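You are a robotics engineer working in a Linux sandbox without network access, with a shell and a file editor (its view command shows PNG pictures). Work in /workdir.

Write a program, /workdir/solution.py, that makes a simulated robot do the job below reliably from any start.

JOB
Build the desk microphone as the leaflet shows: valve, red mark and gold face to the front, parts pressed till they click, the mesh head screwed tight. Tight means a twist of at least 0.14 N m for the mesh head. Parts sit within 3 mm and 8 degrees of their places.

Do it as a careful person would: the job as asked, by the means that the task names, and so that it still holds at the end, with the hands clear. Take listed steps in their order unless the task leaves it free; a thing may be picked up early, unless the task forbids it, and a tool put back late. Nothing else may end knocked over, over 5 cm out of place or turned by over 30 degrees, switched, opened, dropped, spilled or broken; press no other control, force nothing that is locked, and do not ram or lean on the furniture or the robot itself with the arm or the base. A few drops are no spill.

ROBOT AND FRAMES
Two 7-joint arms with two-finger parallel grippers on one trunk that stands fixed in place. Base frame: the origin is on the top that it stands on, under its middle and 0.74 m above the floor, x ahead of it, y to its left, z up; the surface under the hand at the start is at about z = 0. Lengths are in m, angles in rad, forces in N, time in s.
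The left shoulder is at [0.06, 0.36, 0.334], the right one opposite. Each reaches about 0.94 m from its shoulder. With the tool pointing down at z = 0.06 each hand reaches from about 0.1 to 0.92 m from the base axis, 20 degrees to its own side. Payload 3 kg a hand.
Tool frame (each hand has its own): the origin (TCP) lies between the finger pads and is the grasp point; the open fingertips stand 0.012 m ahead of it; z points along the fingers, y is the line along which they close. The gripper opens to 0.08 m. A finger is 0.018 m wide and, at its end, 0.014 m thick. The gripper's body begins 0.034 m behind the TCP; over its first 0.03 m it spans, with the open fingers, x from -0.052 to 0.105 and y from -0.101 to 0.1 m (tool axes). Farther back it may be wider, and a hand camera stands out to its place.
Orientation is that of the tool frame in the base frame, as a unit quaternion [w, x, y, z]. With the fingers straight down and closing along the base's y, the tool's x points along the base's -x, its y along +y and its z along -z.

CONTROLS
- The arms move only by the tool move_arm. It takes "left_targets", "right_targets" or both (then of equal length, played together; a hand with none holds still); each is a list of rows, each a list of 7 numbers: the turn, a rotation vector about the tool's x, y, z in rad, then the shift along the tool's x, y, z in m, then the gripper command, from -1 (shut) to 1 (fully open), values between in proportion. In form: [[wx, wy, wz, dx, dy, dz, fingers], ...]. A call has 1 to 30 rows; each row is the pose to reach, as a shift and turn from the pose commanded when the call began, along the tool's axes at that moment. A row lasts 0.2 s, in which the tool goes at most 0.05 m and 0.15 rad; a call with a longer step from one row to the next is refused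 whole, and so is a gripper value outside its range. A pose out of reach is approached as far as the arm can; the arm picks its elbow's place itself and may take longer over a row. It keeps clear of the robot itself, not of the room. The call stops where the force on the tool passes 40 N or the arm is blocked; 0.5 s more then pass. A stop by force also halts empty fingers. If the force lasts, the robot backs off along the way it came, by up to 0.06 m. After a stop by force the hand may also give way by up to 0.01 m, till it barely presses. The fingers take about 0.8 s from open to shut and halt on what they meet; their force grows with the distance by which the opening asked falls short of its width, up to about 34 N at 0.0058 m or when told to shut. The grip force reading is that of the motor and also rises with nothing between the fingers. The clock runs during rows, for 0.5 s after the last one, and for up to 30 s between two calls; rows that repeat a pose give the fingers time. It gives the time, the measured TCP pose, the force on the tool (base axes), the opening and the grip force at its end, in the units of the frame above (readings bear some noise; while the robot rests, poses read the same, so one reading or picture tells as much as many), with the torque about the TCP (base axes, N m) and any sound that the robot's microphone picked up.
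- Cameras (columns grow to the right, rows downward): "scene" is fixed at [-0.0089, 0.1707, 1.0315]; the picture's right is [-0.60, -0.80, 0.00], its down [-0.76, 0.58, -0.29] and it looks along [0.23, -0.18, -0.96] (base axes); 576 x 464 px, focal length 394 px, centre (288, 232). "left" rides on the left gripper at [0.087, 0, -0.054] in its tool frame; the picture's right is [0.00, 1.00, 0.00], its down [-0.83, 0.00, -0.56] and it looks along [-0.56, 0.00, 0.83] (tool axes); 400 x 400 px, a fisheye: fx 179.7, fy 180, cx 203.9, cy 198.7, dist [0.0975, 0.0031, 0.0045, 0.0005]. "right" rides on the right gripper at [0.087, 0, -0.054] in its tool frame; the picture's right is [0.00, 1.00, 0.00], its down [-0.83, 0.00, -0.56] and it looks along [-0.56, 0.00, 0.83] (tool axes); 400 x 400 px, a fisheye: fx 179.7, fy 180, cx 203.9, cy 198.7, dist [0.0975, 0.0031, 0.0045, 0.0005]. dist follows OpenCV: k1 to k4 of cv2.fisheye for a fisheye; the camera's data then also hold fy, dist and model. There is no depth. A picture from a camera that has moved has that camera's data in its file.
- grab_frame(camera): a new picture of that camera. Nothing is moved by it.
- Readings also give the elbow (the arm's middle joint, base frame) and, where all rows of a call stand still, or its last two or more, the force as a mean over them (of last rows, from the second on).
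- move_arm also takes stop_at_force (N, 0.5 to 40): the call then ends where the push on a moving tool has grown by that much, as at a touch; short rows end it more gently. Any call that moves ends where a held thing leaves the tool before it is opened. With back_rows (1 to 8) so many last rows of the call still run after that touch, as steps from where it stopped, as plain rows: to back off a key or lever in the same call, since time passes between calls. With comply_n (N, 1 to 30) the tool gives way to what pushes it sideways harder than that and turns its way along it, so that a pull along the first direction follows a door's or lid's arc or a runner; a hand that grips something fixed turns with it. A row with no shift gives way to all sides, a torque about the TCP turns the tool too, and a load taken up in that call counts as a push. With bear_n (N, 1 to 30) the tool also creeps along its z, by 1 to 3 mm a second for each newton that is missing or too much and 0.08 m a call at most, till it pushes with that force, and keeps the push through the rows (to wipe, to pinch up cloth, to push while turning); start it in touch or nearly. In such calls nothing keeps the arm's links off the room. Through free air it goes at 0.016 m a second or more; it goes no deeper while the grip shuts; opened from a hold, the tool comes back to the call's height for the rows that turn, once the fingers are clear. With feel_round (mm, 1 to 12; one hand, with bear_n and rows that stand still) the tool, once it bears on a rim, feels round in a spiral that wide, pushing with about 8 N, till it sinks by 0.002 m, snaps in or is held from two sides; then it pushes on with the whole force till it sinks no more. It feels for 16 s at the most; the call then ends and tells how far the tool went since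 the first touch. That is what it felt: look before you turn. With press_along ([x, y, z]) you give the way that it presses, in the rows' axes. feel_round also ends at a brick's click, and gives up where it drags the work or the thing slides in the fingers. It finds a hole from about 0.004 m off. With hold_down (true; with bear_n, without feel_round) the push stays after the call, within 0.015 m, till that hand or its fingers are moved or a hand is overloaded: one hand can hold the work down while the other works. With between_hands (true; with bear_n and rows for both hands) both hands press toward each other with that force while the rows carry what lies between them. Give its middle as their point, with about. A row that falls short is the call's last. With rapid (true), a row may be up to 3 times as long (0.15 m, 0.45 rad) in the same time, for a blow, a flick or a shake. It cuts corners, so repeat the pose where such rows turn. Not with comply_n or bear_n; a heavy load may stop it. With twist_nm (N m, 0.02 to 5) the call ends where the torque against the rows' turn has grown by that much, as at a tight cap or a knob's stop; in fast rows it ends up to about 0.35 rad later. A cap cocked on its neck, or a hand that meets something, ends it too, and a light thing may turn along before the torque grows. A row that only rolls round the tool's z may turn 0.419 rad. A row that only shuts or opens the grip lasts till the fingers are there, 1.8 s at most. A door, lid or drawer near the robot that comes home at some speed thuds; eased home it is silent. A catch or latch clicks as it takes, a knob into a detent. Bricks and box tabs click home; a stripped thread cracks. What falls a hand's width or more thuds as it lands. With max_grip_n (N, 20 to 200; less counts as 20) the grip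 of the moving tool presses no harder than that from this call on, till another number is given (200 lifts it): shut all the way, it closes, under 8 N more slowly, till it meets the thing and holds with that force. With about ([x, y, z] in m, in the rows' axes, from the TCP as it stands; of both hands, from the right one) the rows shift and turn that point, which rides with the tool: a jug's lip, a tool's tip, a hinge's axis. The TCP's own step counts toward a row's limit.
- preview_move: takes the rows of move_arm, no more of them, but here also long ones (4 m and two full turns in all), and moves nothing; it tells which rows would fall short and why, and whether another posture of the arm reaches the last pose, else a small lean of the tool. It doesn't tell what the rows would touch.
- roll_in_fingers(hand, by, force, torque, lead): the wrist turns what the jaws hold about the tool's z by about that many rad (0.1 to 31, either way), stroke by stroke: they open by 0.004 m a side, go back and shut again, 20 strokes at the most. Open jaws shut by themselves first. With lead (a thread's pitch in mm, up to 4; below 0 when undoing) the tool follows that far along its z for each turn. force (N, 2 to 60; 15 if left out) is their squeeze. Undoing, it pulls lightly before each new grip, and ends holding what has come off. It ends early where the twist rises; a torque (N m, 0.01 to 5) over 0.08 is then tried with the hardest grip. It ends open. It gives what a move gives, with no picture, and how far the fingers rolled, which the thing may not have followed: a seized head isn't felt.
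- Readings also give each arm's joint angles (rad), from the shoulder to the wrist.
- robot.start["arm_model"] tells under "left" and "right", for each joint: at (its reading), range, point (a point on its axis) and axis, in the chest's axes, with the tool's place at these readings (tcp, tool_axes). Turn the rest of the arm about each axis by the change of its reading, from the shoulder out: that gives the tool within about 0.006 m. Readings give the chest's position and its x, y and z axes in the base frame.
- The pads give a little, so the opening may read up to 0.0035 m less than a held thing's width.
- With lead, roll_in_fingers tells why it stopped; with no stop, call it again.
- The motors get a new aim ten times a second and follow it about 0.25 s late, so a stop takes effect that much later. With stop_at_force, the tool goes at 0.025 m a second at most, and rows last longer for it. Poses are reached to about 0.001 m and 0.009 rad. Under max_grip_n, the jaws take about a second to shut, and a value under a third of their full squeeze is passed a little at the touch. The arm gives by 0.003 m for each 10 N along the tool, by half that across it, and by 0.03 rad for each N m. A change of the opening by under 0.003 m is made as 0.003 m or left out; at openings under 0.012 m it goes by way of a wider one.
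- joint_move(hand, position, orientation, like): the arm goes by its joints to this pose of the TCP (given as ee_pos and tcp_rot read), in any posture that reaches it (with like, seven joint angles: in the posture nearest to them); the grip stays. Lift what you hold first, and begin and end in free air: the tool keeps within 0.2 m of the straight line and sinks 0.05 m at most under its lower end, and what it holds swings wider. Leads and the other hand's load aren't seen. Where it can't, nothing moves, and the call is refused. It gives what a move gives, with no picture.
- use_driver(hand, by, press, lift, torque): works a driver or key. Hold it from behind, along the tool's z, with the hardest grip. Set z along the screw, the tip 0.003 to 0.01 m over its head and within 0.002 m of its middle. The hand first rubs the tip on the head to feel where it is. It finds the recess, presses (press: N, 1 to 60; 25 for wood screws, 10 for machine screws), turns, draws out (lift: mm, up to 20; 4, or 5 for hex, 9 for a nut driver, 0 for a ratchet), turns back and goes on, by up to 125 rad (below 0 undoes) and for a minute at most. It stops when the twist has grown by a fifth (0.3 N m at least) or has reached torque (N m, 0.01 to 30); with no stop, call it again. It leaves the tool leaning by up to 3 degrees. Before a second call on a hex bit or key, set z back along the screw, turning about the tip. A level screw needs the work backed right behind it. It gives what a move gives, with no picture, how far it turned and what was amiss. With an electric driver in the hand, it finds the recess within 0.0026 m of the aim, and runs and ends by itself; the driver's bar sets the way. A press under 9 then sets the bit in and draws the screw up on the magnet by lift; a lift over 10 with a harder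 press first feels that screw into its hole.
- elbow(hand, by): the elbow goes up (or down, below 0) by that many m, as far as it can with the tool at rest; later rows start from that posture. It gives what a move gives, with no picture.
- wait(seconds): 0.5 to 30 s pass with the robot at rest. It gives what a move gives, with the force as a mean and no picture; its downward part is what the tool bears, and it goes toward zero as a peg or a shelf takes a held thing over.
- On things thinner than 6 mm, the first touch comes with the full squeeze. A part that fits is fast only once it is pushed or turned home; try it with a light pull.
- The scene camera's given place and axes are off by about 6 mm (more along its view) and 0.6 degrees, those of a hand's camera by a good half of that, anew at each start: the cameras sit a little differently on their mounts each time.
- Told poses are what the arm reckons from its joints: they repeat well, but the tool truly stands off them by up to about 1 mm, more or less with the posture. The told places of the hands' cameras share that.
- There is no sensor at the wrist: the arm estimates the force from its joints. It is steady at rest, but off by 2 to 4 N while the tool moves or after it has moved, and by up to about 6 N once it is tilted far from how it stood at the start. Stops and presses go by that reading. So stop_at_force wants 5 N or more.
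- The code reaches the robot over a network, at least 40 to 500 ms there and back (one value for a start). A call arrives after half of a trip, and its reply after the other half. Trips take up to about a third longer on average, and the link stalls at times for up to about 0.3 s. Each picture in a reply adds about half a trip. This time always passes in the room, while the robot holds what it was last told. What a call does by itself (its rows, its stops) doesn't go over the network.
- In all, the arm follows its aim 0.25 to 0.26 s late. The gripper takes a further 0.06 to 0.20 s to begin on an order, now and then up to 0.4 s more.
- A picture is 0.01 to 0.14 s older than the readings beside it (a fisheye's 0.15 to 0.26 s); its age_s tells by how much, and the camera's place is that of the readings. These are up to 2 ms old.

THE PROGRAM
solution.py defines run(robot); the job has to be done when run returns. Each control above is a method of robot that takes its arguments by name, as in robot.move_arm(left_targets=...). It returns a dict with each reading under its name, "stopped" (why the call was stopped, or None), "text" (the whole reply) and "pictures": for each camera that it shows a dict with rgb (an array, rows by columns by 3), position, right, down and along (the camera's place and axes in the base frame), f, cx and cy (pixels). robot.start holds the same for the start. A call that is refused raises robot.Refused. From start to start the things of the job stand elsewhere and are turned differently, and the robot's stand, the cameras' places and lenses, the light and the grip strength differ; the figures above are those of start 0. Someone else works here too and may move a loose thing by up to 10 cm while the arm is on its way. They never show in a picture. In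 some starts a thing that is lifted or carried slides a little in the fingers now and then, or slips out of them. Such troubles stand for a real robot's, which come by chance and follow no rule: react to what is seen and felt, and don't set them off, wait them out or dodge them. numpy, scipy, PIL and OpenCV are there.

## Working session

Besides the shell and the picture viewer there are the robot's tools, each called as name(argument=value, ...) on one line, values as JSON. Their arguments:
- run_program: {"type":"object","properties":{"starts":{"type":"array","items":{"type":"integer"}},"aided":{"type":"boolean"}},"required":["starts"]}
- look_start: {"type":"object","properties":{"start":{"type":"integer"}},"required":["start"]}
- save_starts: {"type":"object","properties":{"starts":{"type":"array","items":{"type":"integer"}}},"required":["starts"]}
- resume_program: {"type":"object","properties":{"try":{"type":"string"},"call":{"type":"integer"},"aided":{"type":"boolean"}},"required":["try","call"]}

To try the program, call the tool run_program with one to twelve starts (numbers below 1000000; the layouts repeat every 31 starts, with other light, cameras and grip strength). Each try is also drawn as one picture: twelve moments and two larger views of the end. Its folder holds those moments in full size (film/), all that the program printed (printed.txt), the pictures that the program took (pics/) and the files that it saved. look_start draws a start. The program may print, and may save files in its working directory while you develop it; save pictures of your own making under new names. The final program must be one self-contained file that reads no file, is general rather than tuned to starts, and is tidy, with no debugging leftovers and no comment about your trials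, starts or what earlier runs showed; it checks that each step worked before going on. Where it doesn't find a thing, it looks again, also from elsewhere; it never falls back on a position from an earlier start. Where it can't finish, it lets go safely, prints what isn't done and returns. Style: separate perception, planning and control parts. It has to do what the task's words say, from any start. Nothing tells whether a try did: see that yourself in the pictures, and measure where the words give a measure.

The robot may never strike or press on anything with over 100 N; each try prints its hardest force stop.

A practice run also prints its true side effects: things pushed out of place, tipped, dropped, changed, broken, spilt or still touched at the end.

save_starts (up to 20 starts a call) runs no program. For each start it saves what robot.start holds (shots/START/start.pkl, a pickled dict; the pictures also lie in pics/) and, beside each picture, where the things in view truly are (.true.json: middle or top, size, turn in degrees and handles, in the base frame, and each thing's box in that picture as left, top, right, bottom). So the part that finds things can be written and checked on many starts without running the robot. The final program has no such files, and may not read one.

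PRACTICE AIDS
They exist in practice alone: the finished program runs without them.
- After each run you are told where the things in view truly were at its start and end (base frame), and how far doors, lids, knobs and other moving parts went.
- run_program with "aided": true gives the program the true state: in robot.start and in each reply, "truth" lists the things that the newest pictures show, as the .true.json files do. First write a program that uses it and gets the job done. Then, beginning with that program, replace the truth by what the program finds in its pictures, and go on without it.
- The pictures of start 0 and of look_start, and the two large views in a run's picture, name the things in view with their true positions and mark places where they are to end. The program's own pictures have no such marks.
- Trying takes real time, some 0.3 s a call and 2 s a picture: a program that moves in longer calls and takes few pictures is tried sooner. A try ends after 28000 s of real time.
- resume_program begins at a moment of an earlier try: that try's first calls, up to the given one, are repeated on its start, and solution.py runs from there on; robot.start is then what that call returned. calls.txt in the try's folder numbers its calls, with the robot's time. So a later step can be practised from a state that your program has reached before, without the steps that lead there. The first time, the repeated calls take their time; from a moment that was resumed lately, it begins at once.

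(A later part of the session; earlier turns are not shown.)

```bash
cd /workdir; ls; wc -l src/*; cat src/0_head.py src/1_geometry.py src/2_kit.py
```

```text
dev
pics
runs
shots
solution.py
src
start0
    28 src/0_head.py
   225 src/1_geometry.py
   193 src/2_kit.py
   362 src/3_perception.py
   461 src/4_planning.py
   163 src/5_control.py
   926 src/6_job.py
  2358 total
"""Builds the desk microphone of the leaflet with a two-armed robot.

The file has six parts:
  geometry    poses and simple solids
  the kit     shape, grip and seat of every part, in the leaflet's order
  perception  finds the parts in pictures and fits their shapes to the edges seen
  planning    arm postures, clearances, grips and routes
  control     the robot's calls, as moves of one hand
  the job     fetch, align, press and check, part by part

Lengths are in metres, except in the tables of solids, which are in millimetres.
A thing's own frame has its origin in the middle of its underside, x to its back and z up.
"""
import copy
import itertools
import math
from collections import Counter
from contextlib import suppress
from dataclasses import dataclass, field, replace
from functools import cached_property, partial

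import cv2
import numpy as np
from scipy.spatial.transform import Rotation

MM = 1e-3
UP = np.array([0.0, 0.0, 1.0])
HANDS = ("left", "right")
# ======================================================================================
# Geometry
# ======================================================================================

def pose(position=(0, 0, 0), turn=(0, 0, 0)):
    """A 4 x 4 pose from a position and a rotation vector."""
    matrix = np.eye(4)
    matrix[:3, :3] = Rotation.from_rotvec(turn).as_matrix()
    matrix[:3, 3] = position
    return matrix


def standing(x, y, yaw=0.0, z=0.0):
    return pose((x, y, z), (0, 0, yaw))


def raised(matrix, height):
    return pose(UP * height) @ matrix


def nudged(matrix, change):
    """The pose shifted by change[:3] and turned about its origin by change[3:], in outer axes."""
    result = pose(turn=change[3:]) @ matrix
    result[:3, 3] = matrix[:3, 3] + change[:3]
    return result


def between(start, goal, share):
    """The pose at a share of the straight way from start to goal."""
    return nudged(start, share * np.concatenate([(goal - start)[:3, 3], turn_of(goal @ inverse(start))]))


def inverse(matrix):
    return np.linalg.inv(matrix)


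def carried(matrix, points):
    return points @ matrix[:3, :3].T + matrix[:3, 3]


def turn_of(matrix):
    return Rotation.from_matrix(matrix[:3, :3]).as_rotvec()


def yaw_of(matrix):
    return math.atan2(matrix[1, 0], matrix[0, 0])


def apart(one, other):
    """The distance and the angle between two poses."""
    return length((one - other)[:3, 3]), length(turn_of(one @ inverse(other)))


def lean_of(matrix):
    return math.acos(np.clip(matrix[2, 2], -1, 1))


def upright(matrix, height=0.0):
    """The pose stood straight, turned about the point at that height on its z axis."""
    x, y, _ = carried(matrix, UP * height)
    return standing(x, y, yaw_of(matrix), matrix[2, 3])


def wrapped(angle):
    return (angle + math.pi) % (2 * math.pi) - math.pi


def length(vectors):
    return np.linalg.norm(vectors, axis=-1)


def unit(vectors):
    return vectors / (length(vectors)[..., None] + 1e-12)


def excess_distance(excess):
    """Signed distance from a solid, given how far points lie beyond each pair of its faces."""
    return length(np.maximum(excess, 0)) + np.minimum(excess.max(-1), 0)


def slab_span(start, step, half):
    """The stretch of the lines start + t * step that lies within +-half."""
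    step = np.where(np.abs(step) < 1e-12, 1e-12, step)
    ends = (-half - start) / step, (half - start) / step
    return np.minimum(*ends), np.maximum(*ends)


def circle_span(start, step, radius):
    """The stretch of the plane lines start + t * step that lies within a circle."""
    a = (step ** 2).sum(-1) + 1e-18
    middle = -(start * step).sum(-1) / a
    square = middle ** 2 - ((start ** 2).sum(-1) - radius ** 2) / a
    half = np.sqrt(np.maximum(square, 0))
    return middle - half, middle + half


class Solid:
    def moved(self, change):
        solid = copy.copy(self)
        solid.pose = change @ self.pose
        return solid


class Round(Solid):
    """A cylinder or tube from z0 to z1 along the z of its frame, its top rim rounded by bevel.

    show names the edges that pictures show well: t top rim, b bottom rim, s sides, h upper rim
    of the hole. With o, only those stretches of the rims count that lie on the outline.
    """

    def __init__(self, x, y, z0, z1, radius, hole=0, bevel=0, show="", frame=np.eye(4)):
        self.pose = frame @ pose((x * MM, y * MM, (z0 + z1) / 2 * MM))
        self.half, self.radius, self.hole = (z1 - z0) / 2 * MM, radius * MM, hole * MM
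        self.bevel, self.show = bevel * MM, show
        self.extent = np.array([self.radius, self.radius, self.half])

    def distance(self, points):
        points = (points - self.pose[:3, 3]) @ self.pose[:3, :3]
        reach = np.hypot(points[..., 0], points[..., 1]) - self.radius
        return excess_distance(np.stack([reach, np.abs(points[..., 2]) - self.half], -1))

    def hides(self, points, eye, grow):
        start = (points - self.pose[:3, 3]) @ self.pose[:3, :3]
        step = (eye - points) @ self.pose[:3, :3]
        grow -= 0.3 * self.bevel
        near, far = circle_span(start[:, :2], step[:, :2], self.radius + grow)
        low, high = slab_span(start[:, 2], step[:, 2], max(self.half + grow, 0))
        near, far = np.maximum(np.maximum(near, low), 0), np.minimum(np.minimum(far, high), 1)
        if not self.hole:
            return near < far
        hole_near, hole_far = circle_span(start[:, :2], step[:, :2], self.hole - grow)
        return (near < far) & ((near < hole_near) | (far > hole_far))

    def edges(self, eye, spacing):
        """Points on the edges as seen from eye, and the edges' directions there."""
        eye = (eye - self.pose[:3, 3]) @ self.pose[:3, :3]
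        points, directions = [np.zeros((0, 3))], [np.zeros((0, 3))]
        rims = {"t": (1, self.radius, self.bevel), "b": (-1, self.radius, 0), "h": (1, self.hole, 0)}
        for end, radius, bevel in (rims[name] for name in self.show if name in rims):
            angle = np.linspace(0, 2 * math.pi, max(12, int(2 * math.pi * radius / spacing)), endpoint=False)
            radial = np.stack([np.cos(angle), np.sin(angle), 0 * angle], 1)
            core, along = radial * (radius - bevel) + UP * end * (self.half - bevel), np.cross(UP, radial)
            outward = unit(np.cross(along, eye - core))
            outward *= np.sign((outward * (radial + UP * end)).sum(1))[:, None]
            kept = ((outward * radial).sum(1) > 0) & (outward[:, 2] * end > 0) | ("o" not in self.show)
            points.append((core + outward * bevel)[kept])
            directions.append(along[kept])
        if "s" in self.show and length(eye[:2]) > 1.2 * self.radius:
            heights = (spread(self.half - self.bevel / 2, spacing) - self.bevel / 2)[:, None] * UP
            for side in (1, -1):
                angle = math.atan2(eye[1], eye[0]) + side * math.acos(self.radius / length(eye[:2]))
                points.append(heights + self.radius * np.array([math.cos(angle), math.sin(angle), 0]))
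                directions.append(np.tile(UP, (len(heights), 1)))
        return carried(self.pose, np.vstack(points)), np.vstack(directions) @ self.pose[:3, :3].T


class Block(Solid):
    """A box of given depth (x) and width (y) from z0 to z1, its edges rounded by bevel.

    show names the edges that pictures show well: t top, b bottom, s upright ones.
    With o, only those of them count that lie on the box's outline.
    """

    def __init__(self, x, y, z0, z1, depth, width, bevel=0, show="", frame=np.eye(4)):
        self.pose = frame @ pose((x * MM, y * MM, (z0 + z1) / 2 * MM))
        self.half, self.bevel, self.show = np.array([depth, width, z1 - z0]) / 2 * MM, bevel * MM, show
        self.extent = self.half

    def distance(self, points):
        return excess_distance(np.abs((points - self.pose[:3, 3]) @ self.pose[:3, :3]) - self.half)

    def hides(self, points, eye, grow):
        start = (points - self.pose[:3, 3]) @ self.pose[:3, :3]
        half = np.maximum(self.half + grow - 0.3 * self.bevel, 0)
        near, far = slab_span(start, (eye - points) @ self.pose[:3, :3], half)
        return np.maximum(near.max(1), 0) < np.minimum(far.min(1), 1)

    def edges(self, eye, spacing):
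        """Points on the edges as seen from eye, and the edges' directions there."""
        eye = (eye - self.pose[:3, 3]) @ self.pose[:3, :3]
        core = self.half - self.bevel
        points, directions = [np.zeros((0, 3))], [np.zeros((0, 3))]
        for along, (a, b) in enumerate(((1, 2), (0, 2), (0, 1))):
            for side_a, side_b in ((1, 1), (1, -1), (-1, 1), (-1, -1)):
                faces_seen = int(side_a * eye[a] > self.half[a]) + int(side_b * eye[b] > self.half[b])
                name = "s" if along == 2 else "t" if side_b > 0 else "b"
                if name not in self.show or faces_seen == 0 or ("o" in self.show and faces_seen == 2):
                    continue
                direction = np.eye(3)[along]
                line = spread(core[along], spacing)[:, None] * direction
                line[:, a], line[:, b] = side_a * core[a], side_b * core[b]
                outward = unit(np.cross(direction, eye - line))
                outward *= np.sign(outward[:, a] * side_a + outward[:, b] * side_b)[:, None]
                points.append(line + outward * self.bevel)
                directions.append(np.tile(direction, (len(line), 1)))
        return carried(self.pose, np.vstack(points)), np.vstack(directions) @ self.pose[:3, :3].T


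def spread(half, spacing):
    """Evenly spaced places within +-half that keep away from both ends."""
    count = max(1, round(2 * half / spacing))
    return np.linspace(-half, half, count + 2)[1:-1]


@dataclass
class Body:
    """Solids that move together."""
    solids: list
    pose: np.ndarray = field(default_factory=lambda: np.eye(4))

    def distance(self, points):
        points = carried(inverse(self.pose), points)
        return np.min([solid.distance(points) for solid in self.solids], 0)

    def bounds(self):
        """The lowest and the highest corner of a box around the body, in the outer axes."""
        poses = [self.pose @ solid.pose for solid in self.solids]
        middles = np.array([place[:3, 3] for place in poses])
        halves = np.array([np.abs(place[:3, :3]) @ solid.extent for place, solid in zip(poses, self.solids)])
        return (middles - halves).min(0), (middles + halves).max(0)

    def hides(self, points, eye, grow):
        into = inverse(self.pose)
        points, eye = carried(into, points), carried(into, eye)
        return np.any([solid.hides(points, eye, grow) for solid in self.solids], 0)
# ======================================================================================
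# The kit
# ======================================================================================

FACING = pose(turn=(0, math.pi / 2, 0))  # for solids whose axis runs from front to back
ANY_SIDE = tuple(range(0, 360, 15))
BY_FACES = (90, 270)


@dataclass(frozen=True, eq=False)
class Thing:
    name: str
    solids: list                 # the first one gives its plan
    colour: tuple = ()           # light, warmth and greenness against the bench, each with its spread
    levels: tuple = (0,)         # heights at which that colour fills its plan (mm)
    keyed: bool = False          # whether its turn about z matters
    yaws: tuple = (0,)           # the turns in which its plan is looked for (degrees)
    turn_step: int = 360         # its plan looks the same after every such turn (degrees)

    def at(self, place):
        return Body(self.solids, place)

    @property
    def itself(self):
        """The thing as it stands upright."""
        return self


@dataclass(frozen=True)
class Hold:
    point: tuple                 # where the fingers hold a part (mm)
    width: float                 # its width there (mm)
    headings: tuple = ANY_SIDE   # from where the hand may come (degrees)
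    setback: float = 0           # how far the pads stay back from that point, toward the camera (mm)

    @property
    def flat(self):
        """Whether the fingers meet flat faces, and so turn the part into line."""
        return len(self.headings) == 2


@dataclass(frozen=True, eq=False)
class Part(Thing):
    hold: Hold = None
    spare_holds: tuple = ()      # holds that only serve to fetch it out of a tight corner
    seat: tuple = (0, 0, 0)      # its place when home, in the foot's frame (mm)
    entry: float = 0             # how far above the seat it meets what takes it (mm)
    snug: float = 3.5            # from this height down it is past every rim (mm)
    base: Thing = None           # the part that takes it, if that is not the foot
    clicks: bool = True          # whether a latch takes it when it is home
    slot: tuple = ()             # its place in the rack's frame (mm), if it stands there
    lean: float = 0              # how far it leans back in that slot (rad)


@dataclass(frozen=True, eq=False)
class Fallen(Part):
    """A round part on its side, its top toward x."""
    part: Part = None
    rest: np.ndarray = None      # the part's pose in this one's frame

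    @property
    def itself(self):
        return self.part


def fallen(part, height, radius, colour=None, ends=True):
    """The part as it lies after a fall. It is held across, near its top, or else by its ends if they are flat."""
    rest = pose(np.array([-height / 2, 0, radius]) * MM) @ FACING
    level, toward_top = max(radius, 14), max(height / 2 - 18, 2)
    by_ends = (Hold((0, 0, max(level, 2 * radius - 6)), height, BY_FACES),) if ends else ()
    return Fallen(
        f"fallen {part.name}", [solid.moved(rest) for solid in part.solids], colour or part.colour, levels=(radius,),
        keyed=True, yaws=tuple(range(0, 180, 30)), turn_step=20, entry=part.entry, part=part, rest=rest,
        hold=Hold((toward_top, 0, level), part.hold.width, (0, 180)),
        spare_holds=(Hold((-toward_top, 0, level), part.hold.width, (0, 180)), *by_ends))


BENCH_COLOUR = ((0.03, 0.2), (-0.01, 0.06), (0, 0.012))

FOOT = Thing(
    "foot",
    [Block(0, 0, 0, 28, 124.5, 151.7, bevel=4, show="to"), Round(38, 54, 27, 28.2, 16, show="t"),
     Round(38, 54, 28, 35, 6, show="sb"), Round(12, 0, 28, 38, 10.4, show="ts"), Block(12, 0, 38, 50, 10, 10),
     Block(-47, 0, 28, 44, 16, 16, show="t"), Round(-40, 54, 28, 44, 2.5), Round(-40, -54, 28, 44, 2.5)],
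    colour=((-0.38, 0.3), (-0.57, 0.08), (-0.01, 0.015)), levels=(28,), keyed=True,
    yaws=tuple(range(-90, 90, 6)), turn_step=180)
LEAFLET = Thing(
    "leaflet",
    [Block(-82, 0, -1, 0, 29, 420), Block(70, 0, 0, 265, 50, 420),
     Block(1, 0, 0, 300, 2, 420, show="tbso", frame=pose((-96.5 * MM, 0, 0), (0, math.radians(28), 0)))],
    colour=((0.25, 0.25), (-0.32, 0.06), (-0.02, 0.015)), keyed=True, yaws=tuple(range(-45, 46, 3)))
RACK = Thing("rack", [Block(0, 0, 0, 20, 48, 260, bevel=1, show="to")], keyed=True)

RING = Part(
    "damper ring",
    [Round(0, 0, 0, 9.7, 25.1, hole=11.6, show="tbsh")],
    colour=((-0.1, 0.35), (0.74, 0.25), (0.02, 0.04)), levels=(9,),
    hold=Hold((0, 0, 14), 50), seat=(12, 0, 28), entry=22, snug=7, clicks=False)
CAN = Part(
    "transformer can",
    [Round(0, 0, 12, 24, 15.15, show="tbs"), Round(0, 0, 0, 31, 15), Round(0, 0, 31, 32, 14.1, show="t")],
    colour=((-0.1, 0.55), (-0.36, 0.12), (-0.025, 0.03)), levels=(31,),
    hold=Hold((0, 0, 16), 30), spare_holds=(Hold((0, 0, 26), 30),), seat=(38, 54, 28.5), entry=8)
FRAME = Part(
    "frame",
    [Round(0, 0, 0, 18.5, 26.9, show="tbso"), Round(0, 0, 18, 22.7, 24.3, show="to"),
     Round(-12, 0, 22, 29.4, 9.9, hole=4.8, show="th"),
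     Block(6, 19.5, 24, 82, 8, 5.5, show="so"), Block(6, -19.5, 24, 82, 8, 5.5, show="so")],
    colour=((-0.1, 0.45), (-0.25, 0.1), (0.005, 0.02)), levels=(22,), keyed=True, turn_step=10,
    hold=Hold((6, 0, 60), 45, (0, 180)), spare_holds=tuple(Hold((6, y, 68), 8, BY_FACES) for y in (19.5, -19.5)),
    seat=(12, 0, 38), entry=12, snug=8)
BOARD = Part(
    "green board",
    [Block(0, 0, 0, 56.3, 1.6, 39.7, show="tso"), Block(3.5, 0, 15, 35, 5.5, 27)],
    colour=((-0.85, 0.35), (-0.2, 0.3), (0.5, 0.17)), levels=(40,), keyed=True,
    hold=Hold((0, 0, 50), 1.6, BY_FACES), seat=(18, 0, 61), entry=60, snug=6, base=FRAME, clicks=False,
    slot=(0, 95, 8), lean=0.06)
VALVE = Part(
    "glass valve",
    [Round(0, 0, 14, 44, 9.5, bevel=8, show="tso"), Round(0, 0, 7.7, 14.4, 9.5, show="tbs"), Round(0, 0, 0, 8, 4.5)],
    colour=((-0.25, 0.35), (-0.23, 0.12), (-0.02, 0.015)), levels=(30,),
    hold=Hold((0, 0, 36), 19), seat=(0, 0, 61), entry=7, base=FRAME, slot=(0, 30, 15))
SLEEVE = Part(
    "body sleeve",
    [Round(0, 0, 0, 69.9, 27.15, hole=25.05, show="tbsh")],
    colour=((-0.2, 0.3), (-0.08, 0.07), (0.025, 0.015)), levels=(5, 65),
    hold=Hold((0, 0, 52), 54), spare_holds=(Hold((0, 0, 62), 54),),
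    seat=(12, 0, 56), entry=64, base=FRAME, clicks=False)
PLATE = Part(
    "head plate",
    [Round(0, 0, 6.4, 16.5, 26.7, show="tbso"), Round(0, 0, 0, 6, 24.5), Round(0, 0, 15, 21.2, 23.5, show="t"),
     Block(0, 0, 20, 21.3, 4, 9, show="t"), Block(-17.5, 0, 20, 21.3, 9, 6.5, show="t")],
    colour=((-0.85, 0.35), (-0.41, 0.09), (-0.05, 0.025)), levels=(17,), keyed=True,
    hold=Hold((0, 0, 19), 54), spare_holds=(Hold((0, 0, 20), 54, tuple(range(0, 360, 4)), setback=5),),
    seat=(12, 0, 120), entry=6, snug=2.8, base=SLEEVE)
CAPSULE = Part(
    "gold capsule",
    [Round(-33.6, 0, -6.1, 5.9, 15.9, show="tbs", frame=FACING),
     Round(-33.6, 0, -6.15, -6.1, 12.1, show="b", frame=FACING),
     Block(0, 0, 8, 18, 9.4, 15.4, show="so"), Block(0, 0, 0, 8, 3.6, 8.6)],
    colour=((-0.2, 0.45), (0.4, 0.3), (0.14, 0.08)), levels=(34,), keyed=True,
    hold=Hold((0, 0, 38), 12, BY_FACES), seat=(12, 0, 133), entry=8, snug=5, base=PLATE, slot=(0, -25, 12))
HEAD = Part(
    "mesh head",
    [Round(0, 0, 9, 62.5, 26.2, bevel=11, show="tso"), Round(0, 0, 0, 8.6, 27.1, show="tbs")],
    colour=((-0.3, 0.45), (-0.3, 0.15), (-0.035, 0.015)), levels=(15, 52),
    hold=Hold((0, 0, 36), 54), spare_holds=(Hold((0, 0, 46), 54),),
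    seat=(12, 0, 139.7), entry=44, base=PLATE, clicks=False)
KNOBS = [Part(
    f"{label} knob",
    [Round(0, 0, 0, 16.6, 11.1, bevel=1.3, show="tbso"), Round(0, 0, 16, 17, 7.8, show="t")],
    colour=((0.15, 0.35), (0, 0.25), (0.07, 0.06)), levels=(16,),
    hold=Hold((0, 0, 16), 22), seat=(-40, y, 30), entry=14, snug=8)
    for label, y in (("left", 54), ("right", -54))]
SCREEN = Part(
    "pop screen",
    [Round(-137.8, 0, -2.8, 2.8, 34.7, show="tbso", frame=FACING), Block(0, 0, 76.5, 103, 10.5, 12.5, show="sbo"),
     Block(0, 0, 15, 17.5, 12, 12.5, show="t"), Block(0, 0, 0, 76, 3.6, 3.8, show="so")],
    colour=((-1.25, 0.35), (-0.33, 0.12), (-0.04, 0.025)), levels=(138,), keyed=True,
    hold=Hold((0, 0, 160), 5.5, BY_FACES), seat=(-47, 0, 29), entry=15, snug=8, slot=(0, -100, 5))

SCREEN_BERTH = [Round(-137.8, 0, -7, 7, 39, frame=FACING)]  # to keep clear of: a light touch tips the screen

STEPS = [RING, CAN, FRAME, BOARD, VALVE, SLEEVE, PLATE, CAPSULE, HEAD, *KNOBS, SCREEN]
FALLEN = [fallen(CAN, 32, 15.1, colour=((-0.3, 0.35), (-1.4, 0.25), (-0.12, 0.03))),  # its blue band
          fallen(SLEEVE, 70, 27.1), fallen(HEAD, 62.5, 27, ends=False), *(fallen(knob, 17, 11.1) for knob in KNOBS)]
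HEAD_LEAD = 1.5 * MM / (2 * math.pi)  # how far the head sinks for each radian
RED_MARKS = np.array([(-17.5, 0, 21.4), (-26.9, 0, 11.5)]) * MM  # on the plate's top and on its rim

# The walls and the other jobs on the bench, in the frame of the rack, which is screwed down.
ROOM = [Block(85, -455, 0, 1500, 1500, 200), Block(515, 305, 0, 1500, 200, 2000), Round(-60, 748, 0, 70, 68),
        Block(-15, 955, 0, 200, 400, 200), Block(285, 925, 0, 270, 300, 300)]

MAST = Body([Round(0, 0, 0, 85, 45), Round(-15, 0, 0, 1100, 22, frame=pose(turn=(0, -0.1, 0)))])
MAST_BRACKET = Body([Block(-15, 0, 87, 105, 170, 54)])
ARM_BASES = Body([solid for y in (360, -360) for solid in (Round(60, y, 0, 333, 70), Block(15, y, 0, 60, 190, 180))])
ARM_GUARDS = Body([Round(60, y, 0, 152, 103) for y in (360, -360)])  # the robot keeps its hands out of these
ROBOT_BODY = [MAST, MAST_BRACKET, ARM_BASES]
CAMERA = pose((0.087, 0, -0.054)) @ pose(turn=(0, -math.radians(34), 0)) @ pose(turn=(0, 0, math.pi / 2))


def gripper_solids(gap):
    side = gap / 2 / MM
    return [Block(0, 0, -100, -34, 44, 204)] + [
        Block(0, sign * (side + out), z0, z1, depth, width) for sign in (1, -1)
        for out, z0, z1, depth, width in ((7, -8, 12, 18, 14), (15, -34, -6, 21, 24))]


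def finger_pads(gap):
    """The dark pads as the hand's camera shows them; their rounded inner faces give no edges."""
    side = gap / 2 / MM
    return [solid for sign in (1, -1) for solid in (
        Block(0, sign * (side + 4.31), -4.53, 9.18, 18.8, 8.62, show="tbso"), Block(0, sign * side, -7, 13, 22, 1))]
```

```bash
cd /workdir; cat src/3_perception.py
```

```text
# ======================================================================================
# Perception
# ======================================================================================

GRID_STEP = 3 * MM
BENCH_GRID = np.dstack(np.meshgrid(np.arange(0, 0.72, GRID_STEP), np.arange(-0.62, 0.46, GRID_STEP), [0], indexing="ij"))


class View:
    """A picture and its camera. mount takes the camera's told pose to its true one."""

    def __init__(self, picture, mount=np.eye(4), blockers=()):
        axes = np.column_stack([picture["right"], picture["down"], picture["along"]])
        self.pose = pose(picture["position"], Rotation.from_matrix(axes).as_rotvec()) @ mount
        self.picture, self.mount, self.blockers = picture, mount, list(blockers)
        self.focal = np.array([picture["f"], picture.get("fy", picture["f"])])
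        self.centre = np.array([picture["cx"], picture["cy"]])
        self.lens = np.array(picture["dist"]) if picture.get("model") == "fisheye" else None
        self.rgb = np.asarray(picture["rgb"], np.float32) / 255
        self.tones = cv2.GaussianBlur(np.sqrt(self.rgb + 0.01) * 255, (0, 0), 0.7)

    @property
    def eye(self):
        return self.pose[:3, 3]

    def behind(self, bodies):
        """The same view with more bodies in the way."""
        view = copy.copy(self)
        view.blockers = self.blockers + list(bodies)
        return view

    def remounted(self, correction):
        return View(self.picture, self.mount @ correction, self.blockers)

    @cached_property
    def colours(self):
        """Light, warmth and greenness of each pixel, less those of the bench."""
        red, green, blue = cv2.split(np.log(cv2.GaussianBlur(self.rgb, (0, 0), 0.8) + 0.03))
        colours = cv2.merge([(red + green + blue) / 3, red - blue, green - (red + blue) / 2])
        pixels = self.project(BENCH_GRID[40:150:4, 80:320:4].reshape(-1, 3))
        pixels = pixels[self.covers(pixels)]
        bench = sample(colours, pixels[None])[0] if len(pixels) > 50 else colours[100:300:4, 100:300:4].reshape(-1, 3)
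        return colours - np.median(bench[bench[:, 1] >= np.median(bench[:, 1])], 0)

    @cached_property
    def bench_weights(self):
        """How much the view counts at each point of the bench's grid."""
        coarse = BENCH_GRID[2::4, 2::4] + UP * 0.03
        seen = self.sees(coarse.reshape(-1, 3)).reshape(coarse.shape[:2])
        return cv2.resize(seen / length(coarse - self.eye) ** 2, BENCH_GRID.shape[1::-1])

    def likeness(self, colour):
        """For each pixel, the chance that it shows this colour rather than the bench or anything else."""
        def density(colour):
            mean, spread = np.array(colour, np.float32).T
            return np.exp(-0.5 * (((self.colours - mean) / spread) ** 2).sum(-1)) / spread.prod()
        own = density(colour)
        return own / (own + density(BENCH_COLOUR) + 10)

    def project(self, points, camera=None):
        camera = self.pose if camera is None else camera
        local = (points - camera[:3, 3]) @ camera[:3, :3]
        if self.lens is None:
            return self.centre + self.focal * local[..., :2] / np.maximum(local[..., 2:], 1e-6)
        radius = length(local[..., :2]) + 1e-12
        angle = np.arctan2(radius, local[..., 2])
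        bent = angle * (1 + np.polyval([*self.lens[::-1], 0], angle ** 2))
        return self.centre + self.focal * local[..., :2] * (bent / radius)[..., None]

    def covers(self, pixels):
        size = np.array(self.rgb.shape[1::-1])
        inside = ((pixels > 3) & (pixels < size - 4)).all(-1)
        return inside if self.lens is None else inside & (length(pixels - self.centre) < 205)

    def sees(self, points, own=()):
        """Which points are in the picture, clear of the blockers and not behind the bodies they lie on."""
        seen = self.covers(self.project(points))
        for body, grow in [(body, 1.5 * MM) for body in self.blockers] + [(body, -0.15 * MM) for body in own]:
            seen &= ~body.hides(points, self.eye, grow)
        return seen

    def outline(self, body, spacing=4):
        """The body's visible edges, a point every few pixels: points and directions in its own frame."""
        eye = carried(inverse(body.pose), self.eye)
        edges = [solid.edges(eye, spacing * length(eye - solid.pose[:3, 3]) / self.focal[0])
                 for solid in body.solids if solid.show]
        points, directions = (np.vstack(column) for column in zip(*edges))
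        seen = self.sees(carried(body.pose, points), [body])
        return points[seen], directions[seen]

    def normals(self, points, directions):
        along = unit(self.project(points + 0.1 * MM * directions) - self.project(points))
        return np.stack([-along[..., 1], along[..., 0]], -1)

    def nearest_edges(self, pixels, normals, reach):
        """The strongest edge within reach of each pixel along its normal, and a weight for it."""
        steps = np.arange(-reach - 1, reach + 1.01, 0.25)
        lines = pixels[:, None] + normals[:, None] * steps[:, None]
        aside = normals[:, None, ::-1] * (1, -1)
        tones = sum(sample(self.tones, lines + k * aside, cv2.INTER_CUBIC) for k in (-1, 0, 1)) / 3
        slope, steps = length(tones[:, 4:] - tones[:, :-4]), steps[3:-3]
        before, here, after = slope[:, :-2], slope[:, 1:-1], slope[:, 2:]
        merit = np.where((here >= before) & (here > after), here * np.exp(-(steps / reach) ** 2), 0)
        best = np.arange(len(pixels)), merit.argmax(1)
        curvature = np.minimum(before[best] - 2 * here[best] + after[best], -1e-6)
        offset = steps[best[1]] + np.clip(0.125 * (before[best] - after[best]) / curvature, -0.25, 0.25)
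        return pixels + normals * offset[:, None], np.clip((here[best] - 3) / 9, 0, 1) * (merit[best] > 0)


def sample(image, pixels, method=cv2.INTER_LINEAR):
    """The image's values at a two-dimensional array of pixels."""
    return cv2.remap(image, pixels.astype(np.float32), None, method, borderMode=cv2.BORDER_REPLICATE)


@dataclass
class Fit:
    pose: np.ndarray
    mount: np.ndarray   # further correction of the camera's pose
    support: float      # share of the visible edge points that the pictures bear out
    count: int          # number of visible edge points
    colour: float = 0   # how well the colours suit
    close: int = 0      # how many near views from the side took part

    @property
    def merit(self):
        return self.support + self.colour / 2


def freedom(x=0.0, y=0.0, z=0.0, roll=0.0, pitch=0.0, yaw=0.0, axes=np.eye(4)):
    """How far a pose may well be off: one row for each way in which it may shift or turn."""
    rows = np.diag([x, y, z, roll, pitch, yaw]) @ np.kron(np.eye(2), axes[:3, :3].T)
    return rows[rows.any(1)]


def fit(views, body, free, mount_free=freedom(), reaches=(4, 3, 2, 1.5, 1.5), marks=()):
    """Moves a body, and the camera on its mount, until the body's edges meet those in the views.

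    marks are further pairs of a view and a body in it whose place is known.
    """
    amounts = np.zeros(len(free) + len(mount_free))

    def arranged(amounts):
        mount = amounts[len(free):] @ mount_free
        return nudged(body.pose, amounts[:len(free)] @ free), pose(mount[:3], mount[3:])

    def misfit(amounts):
        place, mount = arranged(amounts)
        return np.concatenate([
            ((view.project(carried(place if shape is body else shape.pose, points), view.pose @ mount) - found)
             * normals).sum(1) for view, shape, points, found, normals, _ in matches])

    for reach in reaches:
        (place, mount), matches = arranged(amounts), []
        for view, shape in [(view, body) for view in views] + list(marks):
            seen_as = view.pose @ inverse(view.pose @ mount) @ (place if shape is body else shape.pose)
            points, directions = view.outline(Body(shape.solids, seen_as))
            if len(points):
                outer = carried(seen_as, points)
                normals = view.normals(outer, directions @ seen_as[:3, :3].T)
                found, weights = view.nearest_edges(view.project(outer), normals, reach)
                matches.append((view, shape, points, found, normals, weights))
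        if not matches:
            return Fit(body.pose, np.eye(4), 0.0, 0)
        errors, weights = misfit(amounts), np.concatenate([match[-1] for match in matches])
        slopes = np.column_stack([(misfit(amounts + step) - errors) / 0.01 for step in 0.01 * np.eye(len(amounts))])
        change = np.zeros_like(amounts)
        for _ in range(8):
            trust = weights / (1 + ((errors + slopes @ change) / (0.3 * reach)) ** 2)
            change = -np.linalg.solve(slopes.T @ (slopes * trust[:, None]) + np.eye(len(amounts)),
                                      slopes.T @ (trust * errors) + amounts)
        amounts = amounts + change
    borne_out = (np.abs(misfit(amounts)) < 0.9) * np.minimum(2 * weights, 1)
    return Fit(*arranged(amounts), float(borne_out.sum() / (len(weights) + 5)), len(weights))


def fit_mount(views, foot, pads):
    """Fits the foot and the camera's mount together, to views from several sides and the finger pads in them."""
    free, loose = freedom(4 * MM, 4 * MM, yaw=0.03), freedom(4 * MM, 4 * MM, 4 * MM, 0.007, 0.007, 0.007)
    mount = np.eye(4)
    for solids, reaches, known in ((FOOT.solids[:1], (12, 8, 6, 4, 3), []), (FOOT.solids, (3, 2, 1.5, 1.5), []),
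                                   (FOOT.solids, (4, 3, 2, 1.5, 1.5), pads)):
        marks = [(View(view.picture, view.mount @ mount), body) for view, body in zip(views, known)]
        found = fit([view.remounted(mount) for view in views], Body(solids, foot), free, loose, reaches, marks)
        foot, mount = found.pose, mount @ found.mount
    return replace(found, mount=mount)


def colour_map(views, thing):
    """Over the bench's grid, how much the views show of a thing's colour at its levels."""
    total, weights = np.zeros(BENCH_GRID.shape[:2]), np.ones(BENCH_GRID.shape[:2])
    for view in views:
        likeness = view.likeness(thing.colour)
        for level in thing.levels:
            total += view.bench_weights * sample(likeness, view.project(BENCH_GRID + UP * level * MM))
            weights += view.bench_weights
    return total / weights


def plan_filter(thing, yaw):
    """A filter for colour maps: the mean over the thing's plan less that over a band around it."""
    plan = thing.solids[0]
    count = int((length(plan.extent) + length(plan.pose[:2, 3])) / GRID_STEP) + 5
    steps = np.arange(-count, count + 1) * GRID_STEP
    points = np.dstack(np.meshgrid(steps, steps, [plan.pose[2, 3]], indexing="ij"))
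    distance = Body([plan], standing(0, 0, yaw)).distance(points)
    inside, band = distance < 1 * MM, (distance > 3 * MM) & (distance < 12 * MM)
    return inside / inside.sum() - band / band.sum()


def colour_peaks(views, thing, others, count):
    """The likeliest places of a standing thing by its colour, clear of the other bodies: (score, pose)."""
    picture, yaws = colour_map(views, thing), np.radians(thing.yaws)
    scores = np.array([cv2.filter2D(picture, -1, plan_filter(thing, yaw)) for yaw in yaws])
    best = scores.max(0)
    rows, columns = np.nonzero((best == cv2.dilate(best, np.ones((7, 7)))) & (best > 0.05))
    peaks = sorted(((best[i, j], standing(*BENCH_GRID[i, j, :2], yaws[scores[:, i, j].argmax()]))
                    for i, j in zip(rows, columns)), key=lambda peak: -peak[0])
    return [(score, place) for score, place in peaks[:40] if has_room(thing, place, others)][:count]


def has_room(thing, place, others):
    """Whether a thing can be at a place, given the other bodies.

    A tube may stand over a small thing, and a fallen part may have pushed one away.
    """
    plan, middle = thing.solids[0], place[:3, 3] + UP * 8 * MM
    small = 0.6 * plan.radius if isinstance(thing, Fallen) else getattr(plan, "hole", 0)
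    return all(body.distance(middle) > 0.5 * plan.extent[:2].min() for body in others
               if body.solids[0].extent[:2].max() > small)


def nearest_views(views, body, count=4):
    """The best views of a body, all from one camera: the two arms differ a little in where they think they are."""
    middle = np.mean(body.bounds(), 0)
    seeing = [view for view in views if view.sees(middle[None])[0]] or views
    seeing = sorted(seeing, key=lambda view: length(view.eye - middle))
    return [view for view in seeing if view.picture["camera"] == seeing[0].picture["camera"]][:count]


def marked_turn(views, place):
    """The plate's pose turned to where its red marks show, or None if they do not."""
    yaws = np.radians(np.arange(0, 360, 2))
    marks = np.vstack([carried(place @ standing(0, 0, yaw), RED_MARKS) for yaw in yaws])
    total, seen = np.zeros(len(marks)), np.zeros(len(marks))
    for view in views:
        visible = view.sees(marks, [PLATE.at(place)])
        redness = sample(view.colours, view.project(marks)[None])[0] @ (0, 1, -2)
        total, seen = total + visible * np.maximum(redness, 0), seen + visible
    redness = (total / np.maximum(seen, 1)).reshape(len(yaws), -1).sum(1)
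    log('   redness', float(redness.max()))  #DEV
    if redness.max() < 0.8:
        return None
    peak = yaws[np.convolve(np.tile(redness, 3), np.ones(9), "same")[len(yaws):-len(yaws)].argmax()]
    offsets = wrapped(yaws - peak)
    weights = np.maximum(redness - 0.4 * redness.max(), 0) * (np.abs(offsets) < 0.4)
    return place @ standing(0, 0, peak + weights @ offsets / (weights.sum() + 1e-9))


def best_turn(views, thing, place, free=freedom(2 * MM, 2 * MM, yaw=0.1), reaches=(3, 2)):
    """The pose turned about its upright axis the way that suits the pictures best."""
    if thing is PLATE:
        return place if (turned := marked_turn(views, place)) is None else turned
    fits = [fit(views, thing.at(place @ standing(0, 0, yaw)), free, reaches=reaches)
            for yaw in np.radians(np.arange(0, 360, thing.turn_step))]
    return max(fits, key=lambda found: found.support).pose


def settled(views, thing, place):
    """The fit of a thing that stands roughly at a place, turned any way."""
    views, free = nearest_views(views, thing.at(place)), freedom(5 * MM, 5 * MM, yaw=0.05 * thing.keyed)
    if isinstance(thing, Fallen):
        place = best_turn(views, thing, place, freedom(5 * MM, 5 * MM, yaw=0.15), reaches=(8, 6, 4, 3, 2))
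        starts = [place @ standing(shift * MM, 0, yaw) for shift in range(-8, 9, 4) for yaw in (0, math.pi)]
        place = max((fit(views, thing.at(start), free) for start in starts), key=lambda found: found.support).pose
    else:
        unturned = Body(thing.solids[:2] if thing is FRAME else thing.solids, place)
        place = best_turn(views, thing, fit(views, unturned, free, reaches=(8, 6, 4, 3)).pose)
    found = fit(views, thing.at(place), free, reaches=(3, 2, 1.5))
    if thing is PLATE and marked_turn(views, found.pose) is None:
        found.support /= 2
    sights = [view.eye - place[:3, 3] for view in views]
    found.close = sum(length(sight) < 0.33 and unit(sight)[2] < 0.94 for sight in sights)
    return found


def fit_near(view, thing, place):
    """The fit of a thing that should stand within a few millimetres of a place."""
    found = fit([view], thing.at(place), freedom(2 * MM, 2 * MM, yaw=0.03 * thing.keyed))
    if found.support >= 0.6:
        return found
    wider = fit([view], thing.at(place), freedom(4 * MM, 4 * MM, yaw=0.05 * thing.keyed), reaches=(8, 6, 4, 3, 2, 1.5))
    return wider if wider.support > max(found.support + 0.1, 0.5) else found


def fit_held(view, load, tool, slide=np.eye(4), free=(1 * MM, 0.3 * MM, 0.7 * MM, 0.002, 0.008, 0.002)):
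    """The fit of a held body, in the tool's frame."""
    body = Body([solid.moved(load.pose) for solid in load.solids], tool @ slide)
    found = fit([view], body, freedom(*free, axes=tool))
    return replace(found, pose=inverse(tool) @ found.pose @ load.pose)


def fit_slid(view, load, tool):
    """The fit of a held body that may have slid down the pads and swung between them."""
    slides = [pose(turn=(0, swing, 0)) @ pose(-drop * load.pose[:3, 2])
              for drop in np.arange(0, 28, 3) * MM for swing in np.radians([0, 6, -6, 12, -12, 19, -19, 26, -26])]
    return max((fit_held(view, load, tool, slide, (1 * MM, 0.3 * MM, 1.5 * MM, 0.002, 0.04, 0.002))
                for slide in slides), key=lambda found: found.support)


def in_slot(part, rack):
    return rack @ pose(np.array(part.slot) * MM)


def filled_rack(place):
    """The rack with the parts in it that show its place best."""
    parts = [solid.moved(in_slot(part, np.eye(4))) for part in (BOARD, CAPSULE, SCREEN) for solid in part.solids]
    return Body(RACK.solids + parts, place)


def search_rack(views):
    """Finds the rack by the green board in it. Returns the best fit, or None."""
    racks = [filled_rack(standing(*(place[:2, 3] - np.array(BOARD.slot[:2]) * MM)))
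             for _, place in colour_peaks(views, BOARD, ROBOT_BODY, 4)]
    fits = [fit(nearest_views(views, rack), rack, freedom(8 * MM, 8 * MM, yaw=0.003), reaches=(8, 6, 4, 3, 2))
            for rack in racks]
    return max(fits, key=lambda found: found.support, default=None)


def fit_along_rack(view, body):
    """The fit of the rack or a part in it to a view of its front or back."""
    fits = [fit([view], Body(body.solids, body.pose @ pose((0, shift * MM, 0))),
                freedom(1 * MM, 3 * MM, axes=body.pose), reaches=(3, 2, 1.5, 1.5)) for shift in range(-9, 10, 3)]
    return max(fits, key=lambda found: found.support)


def fit_racked(view, part, place):
    """The fit of a part in its slot. Unless it shows well as it should stand, it may lean any way."""
    free = freedom(1.5 * MM, (0.4 if part.hold.flat else 1.5) * MM, pitch=0.005 + 0.6 * part.lean, axes=place)
    found = fit([view], part.at(place @ pose(turn=(0, part.lean, 0))), free, reaches=(5, 4, 3, 2, 1.5, 1.5))
    if found.support >= 0.4:
        return found
    free = freedom(1 * MM, 1 * MM, roll=0.03, pitch=0.03, axes=place)
    return max((fit([view], part.at(place @ pose(turn=(roll, pitch, 0))), free, reaches=(8, 6, 4, 3, 2, 1.5))
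                for roll, pitch in itertools.product(np.linspace(-0.12, 0.12, 5), repeat=2)),
               key=lambda found: found.support)


def search(views, things, others):
    """Looks for things that stand anywhere on the bench, clear of the other bodies. Returns a fit for each one seen.

    Some things look alike, so the best matches have the first choice of places.
    """
    options, chosen = [], {}
    for thing in things:
        peaks = colour_peaks(views, thing, others, 5)
        options += [(thing, replace(settled(views, thing, place), colour=score))
                    for score, place in peaks if score > 0.45 * peaks[0][0]]
    for thing, found in sorted(options, key=lambda option: -option[1].merit):
        rivals = [rival.at(its.pose) for rival, its in chosen.items()]
        if all(rival.itself is not thing.itself for rival in chosen) and has_room(thing, found.pose, rivals):
            chosen[thing] = found
    return chosen
```

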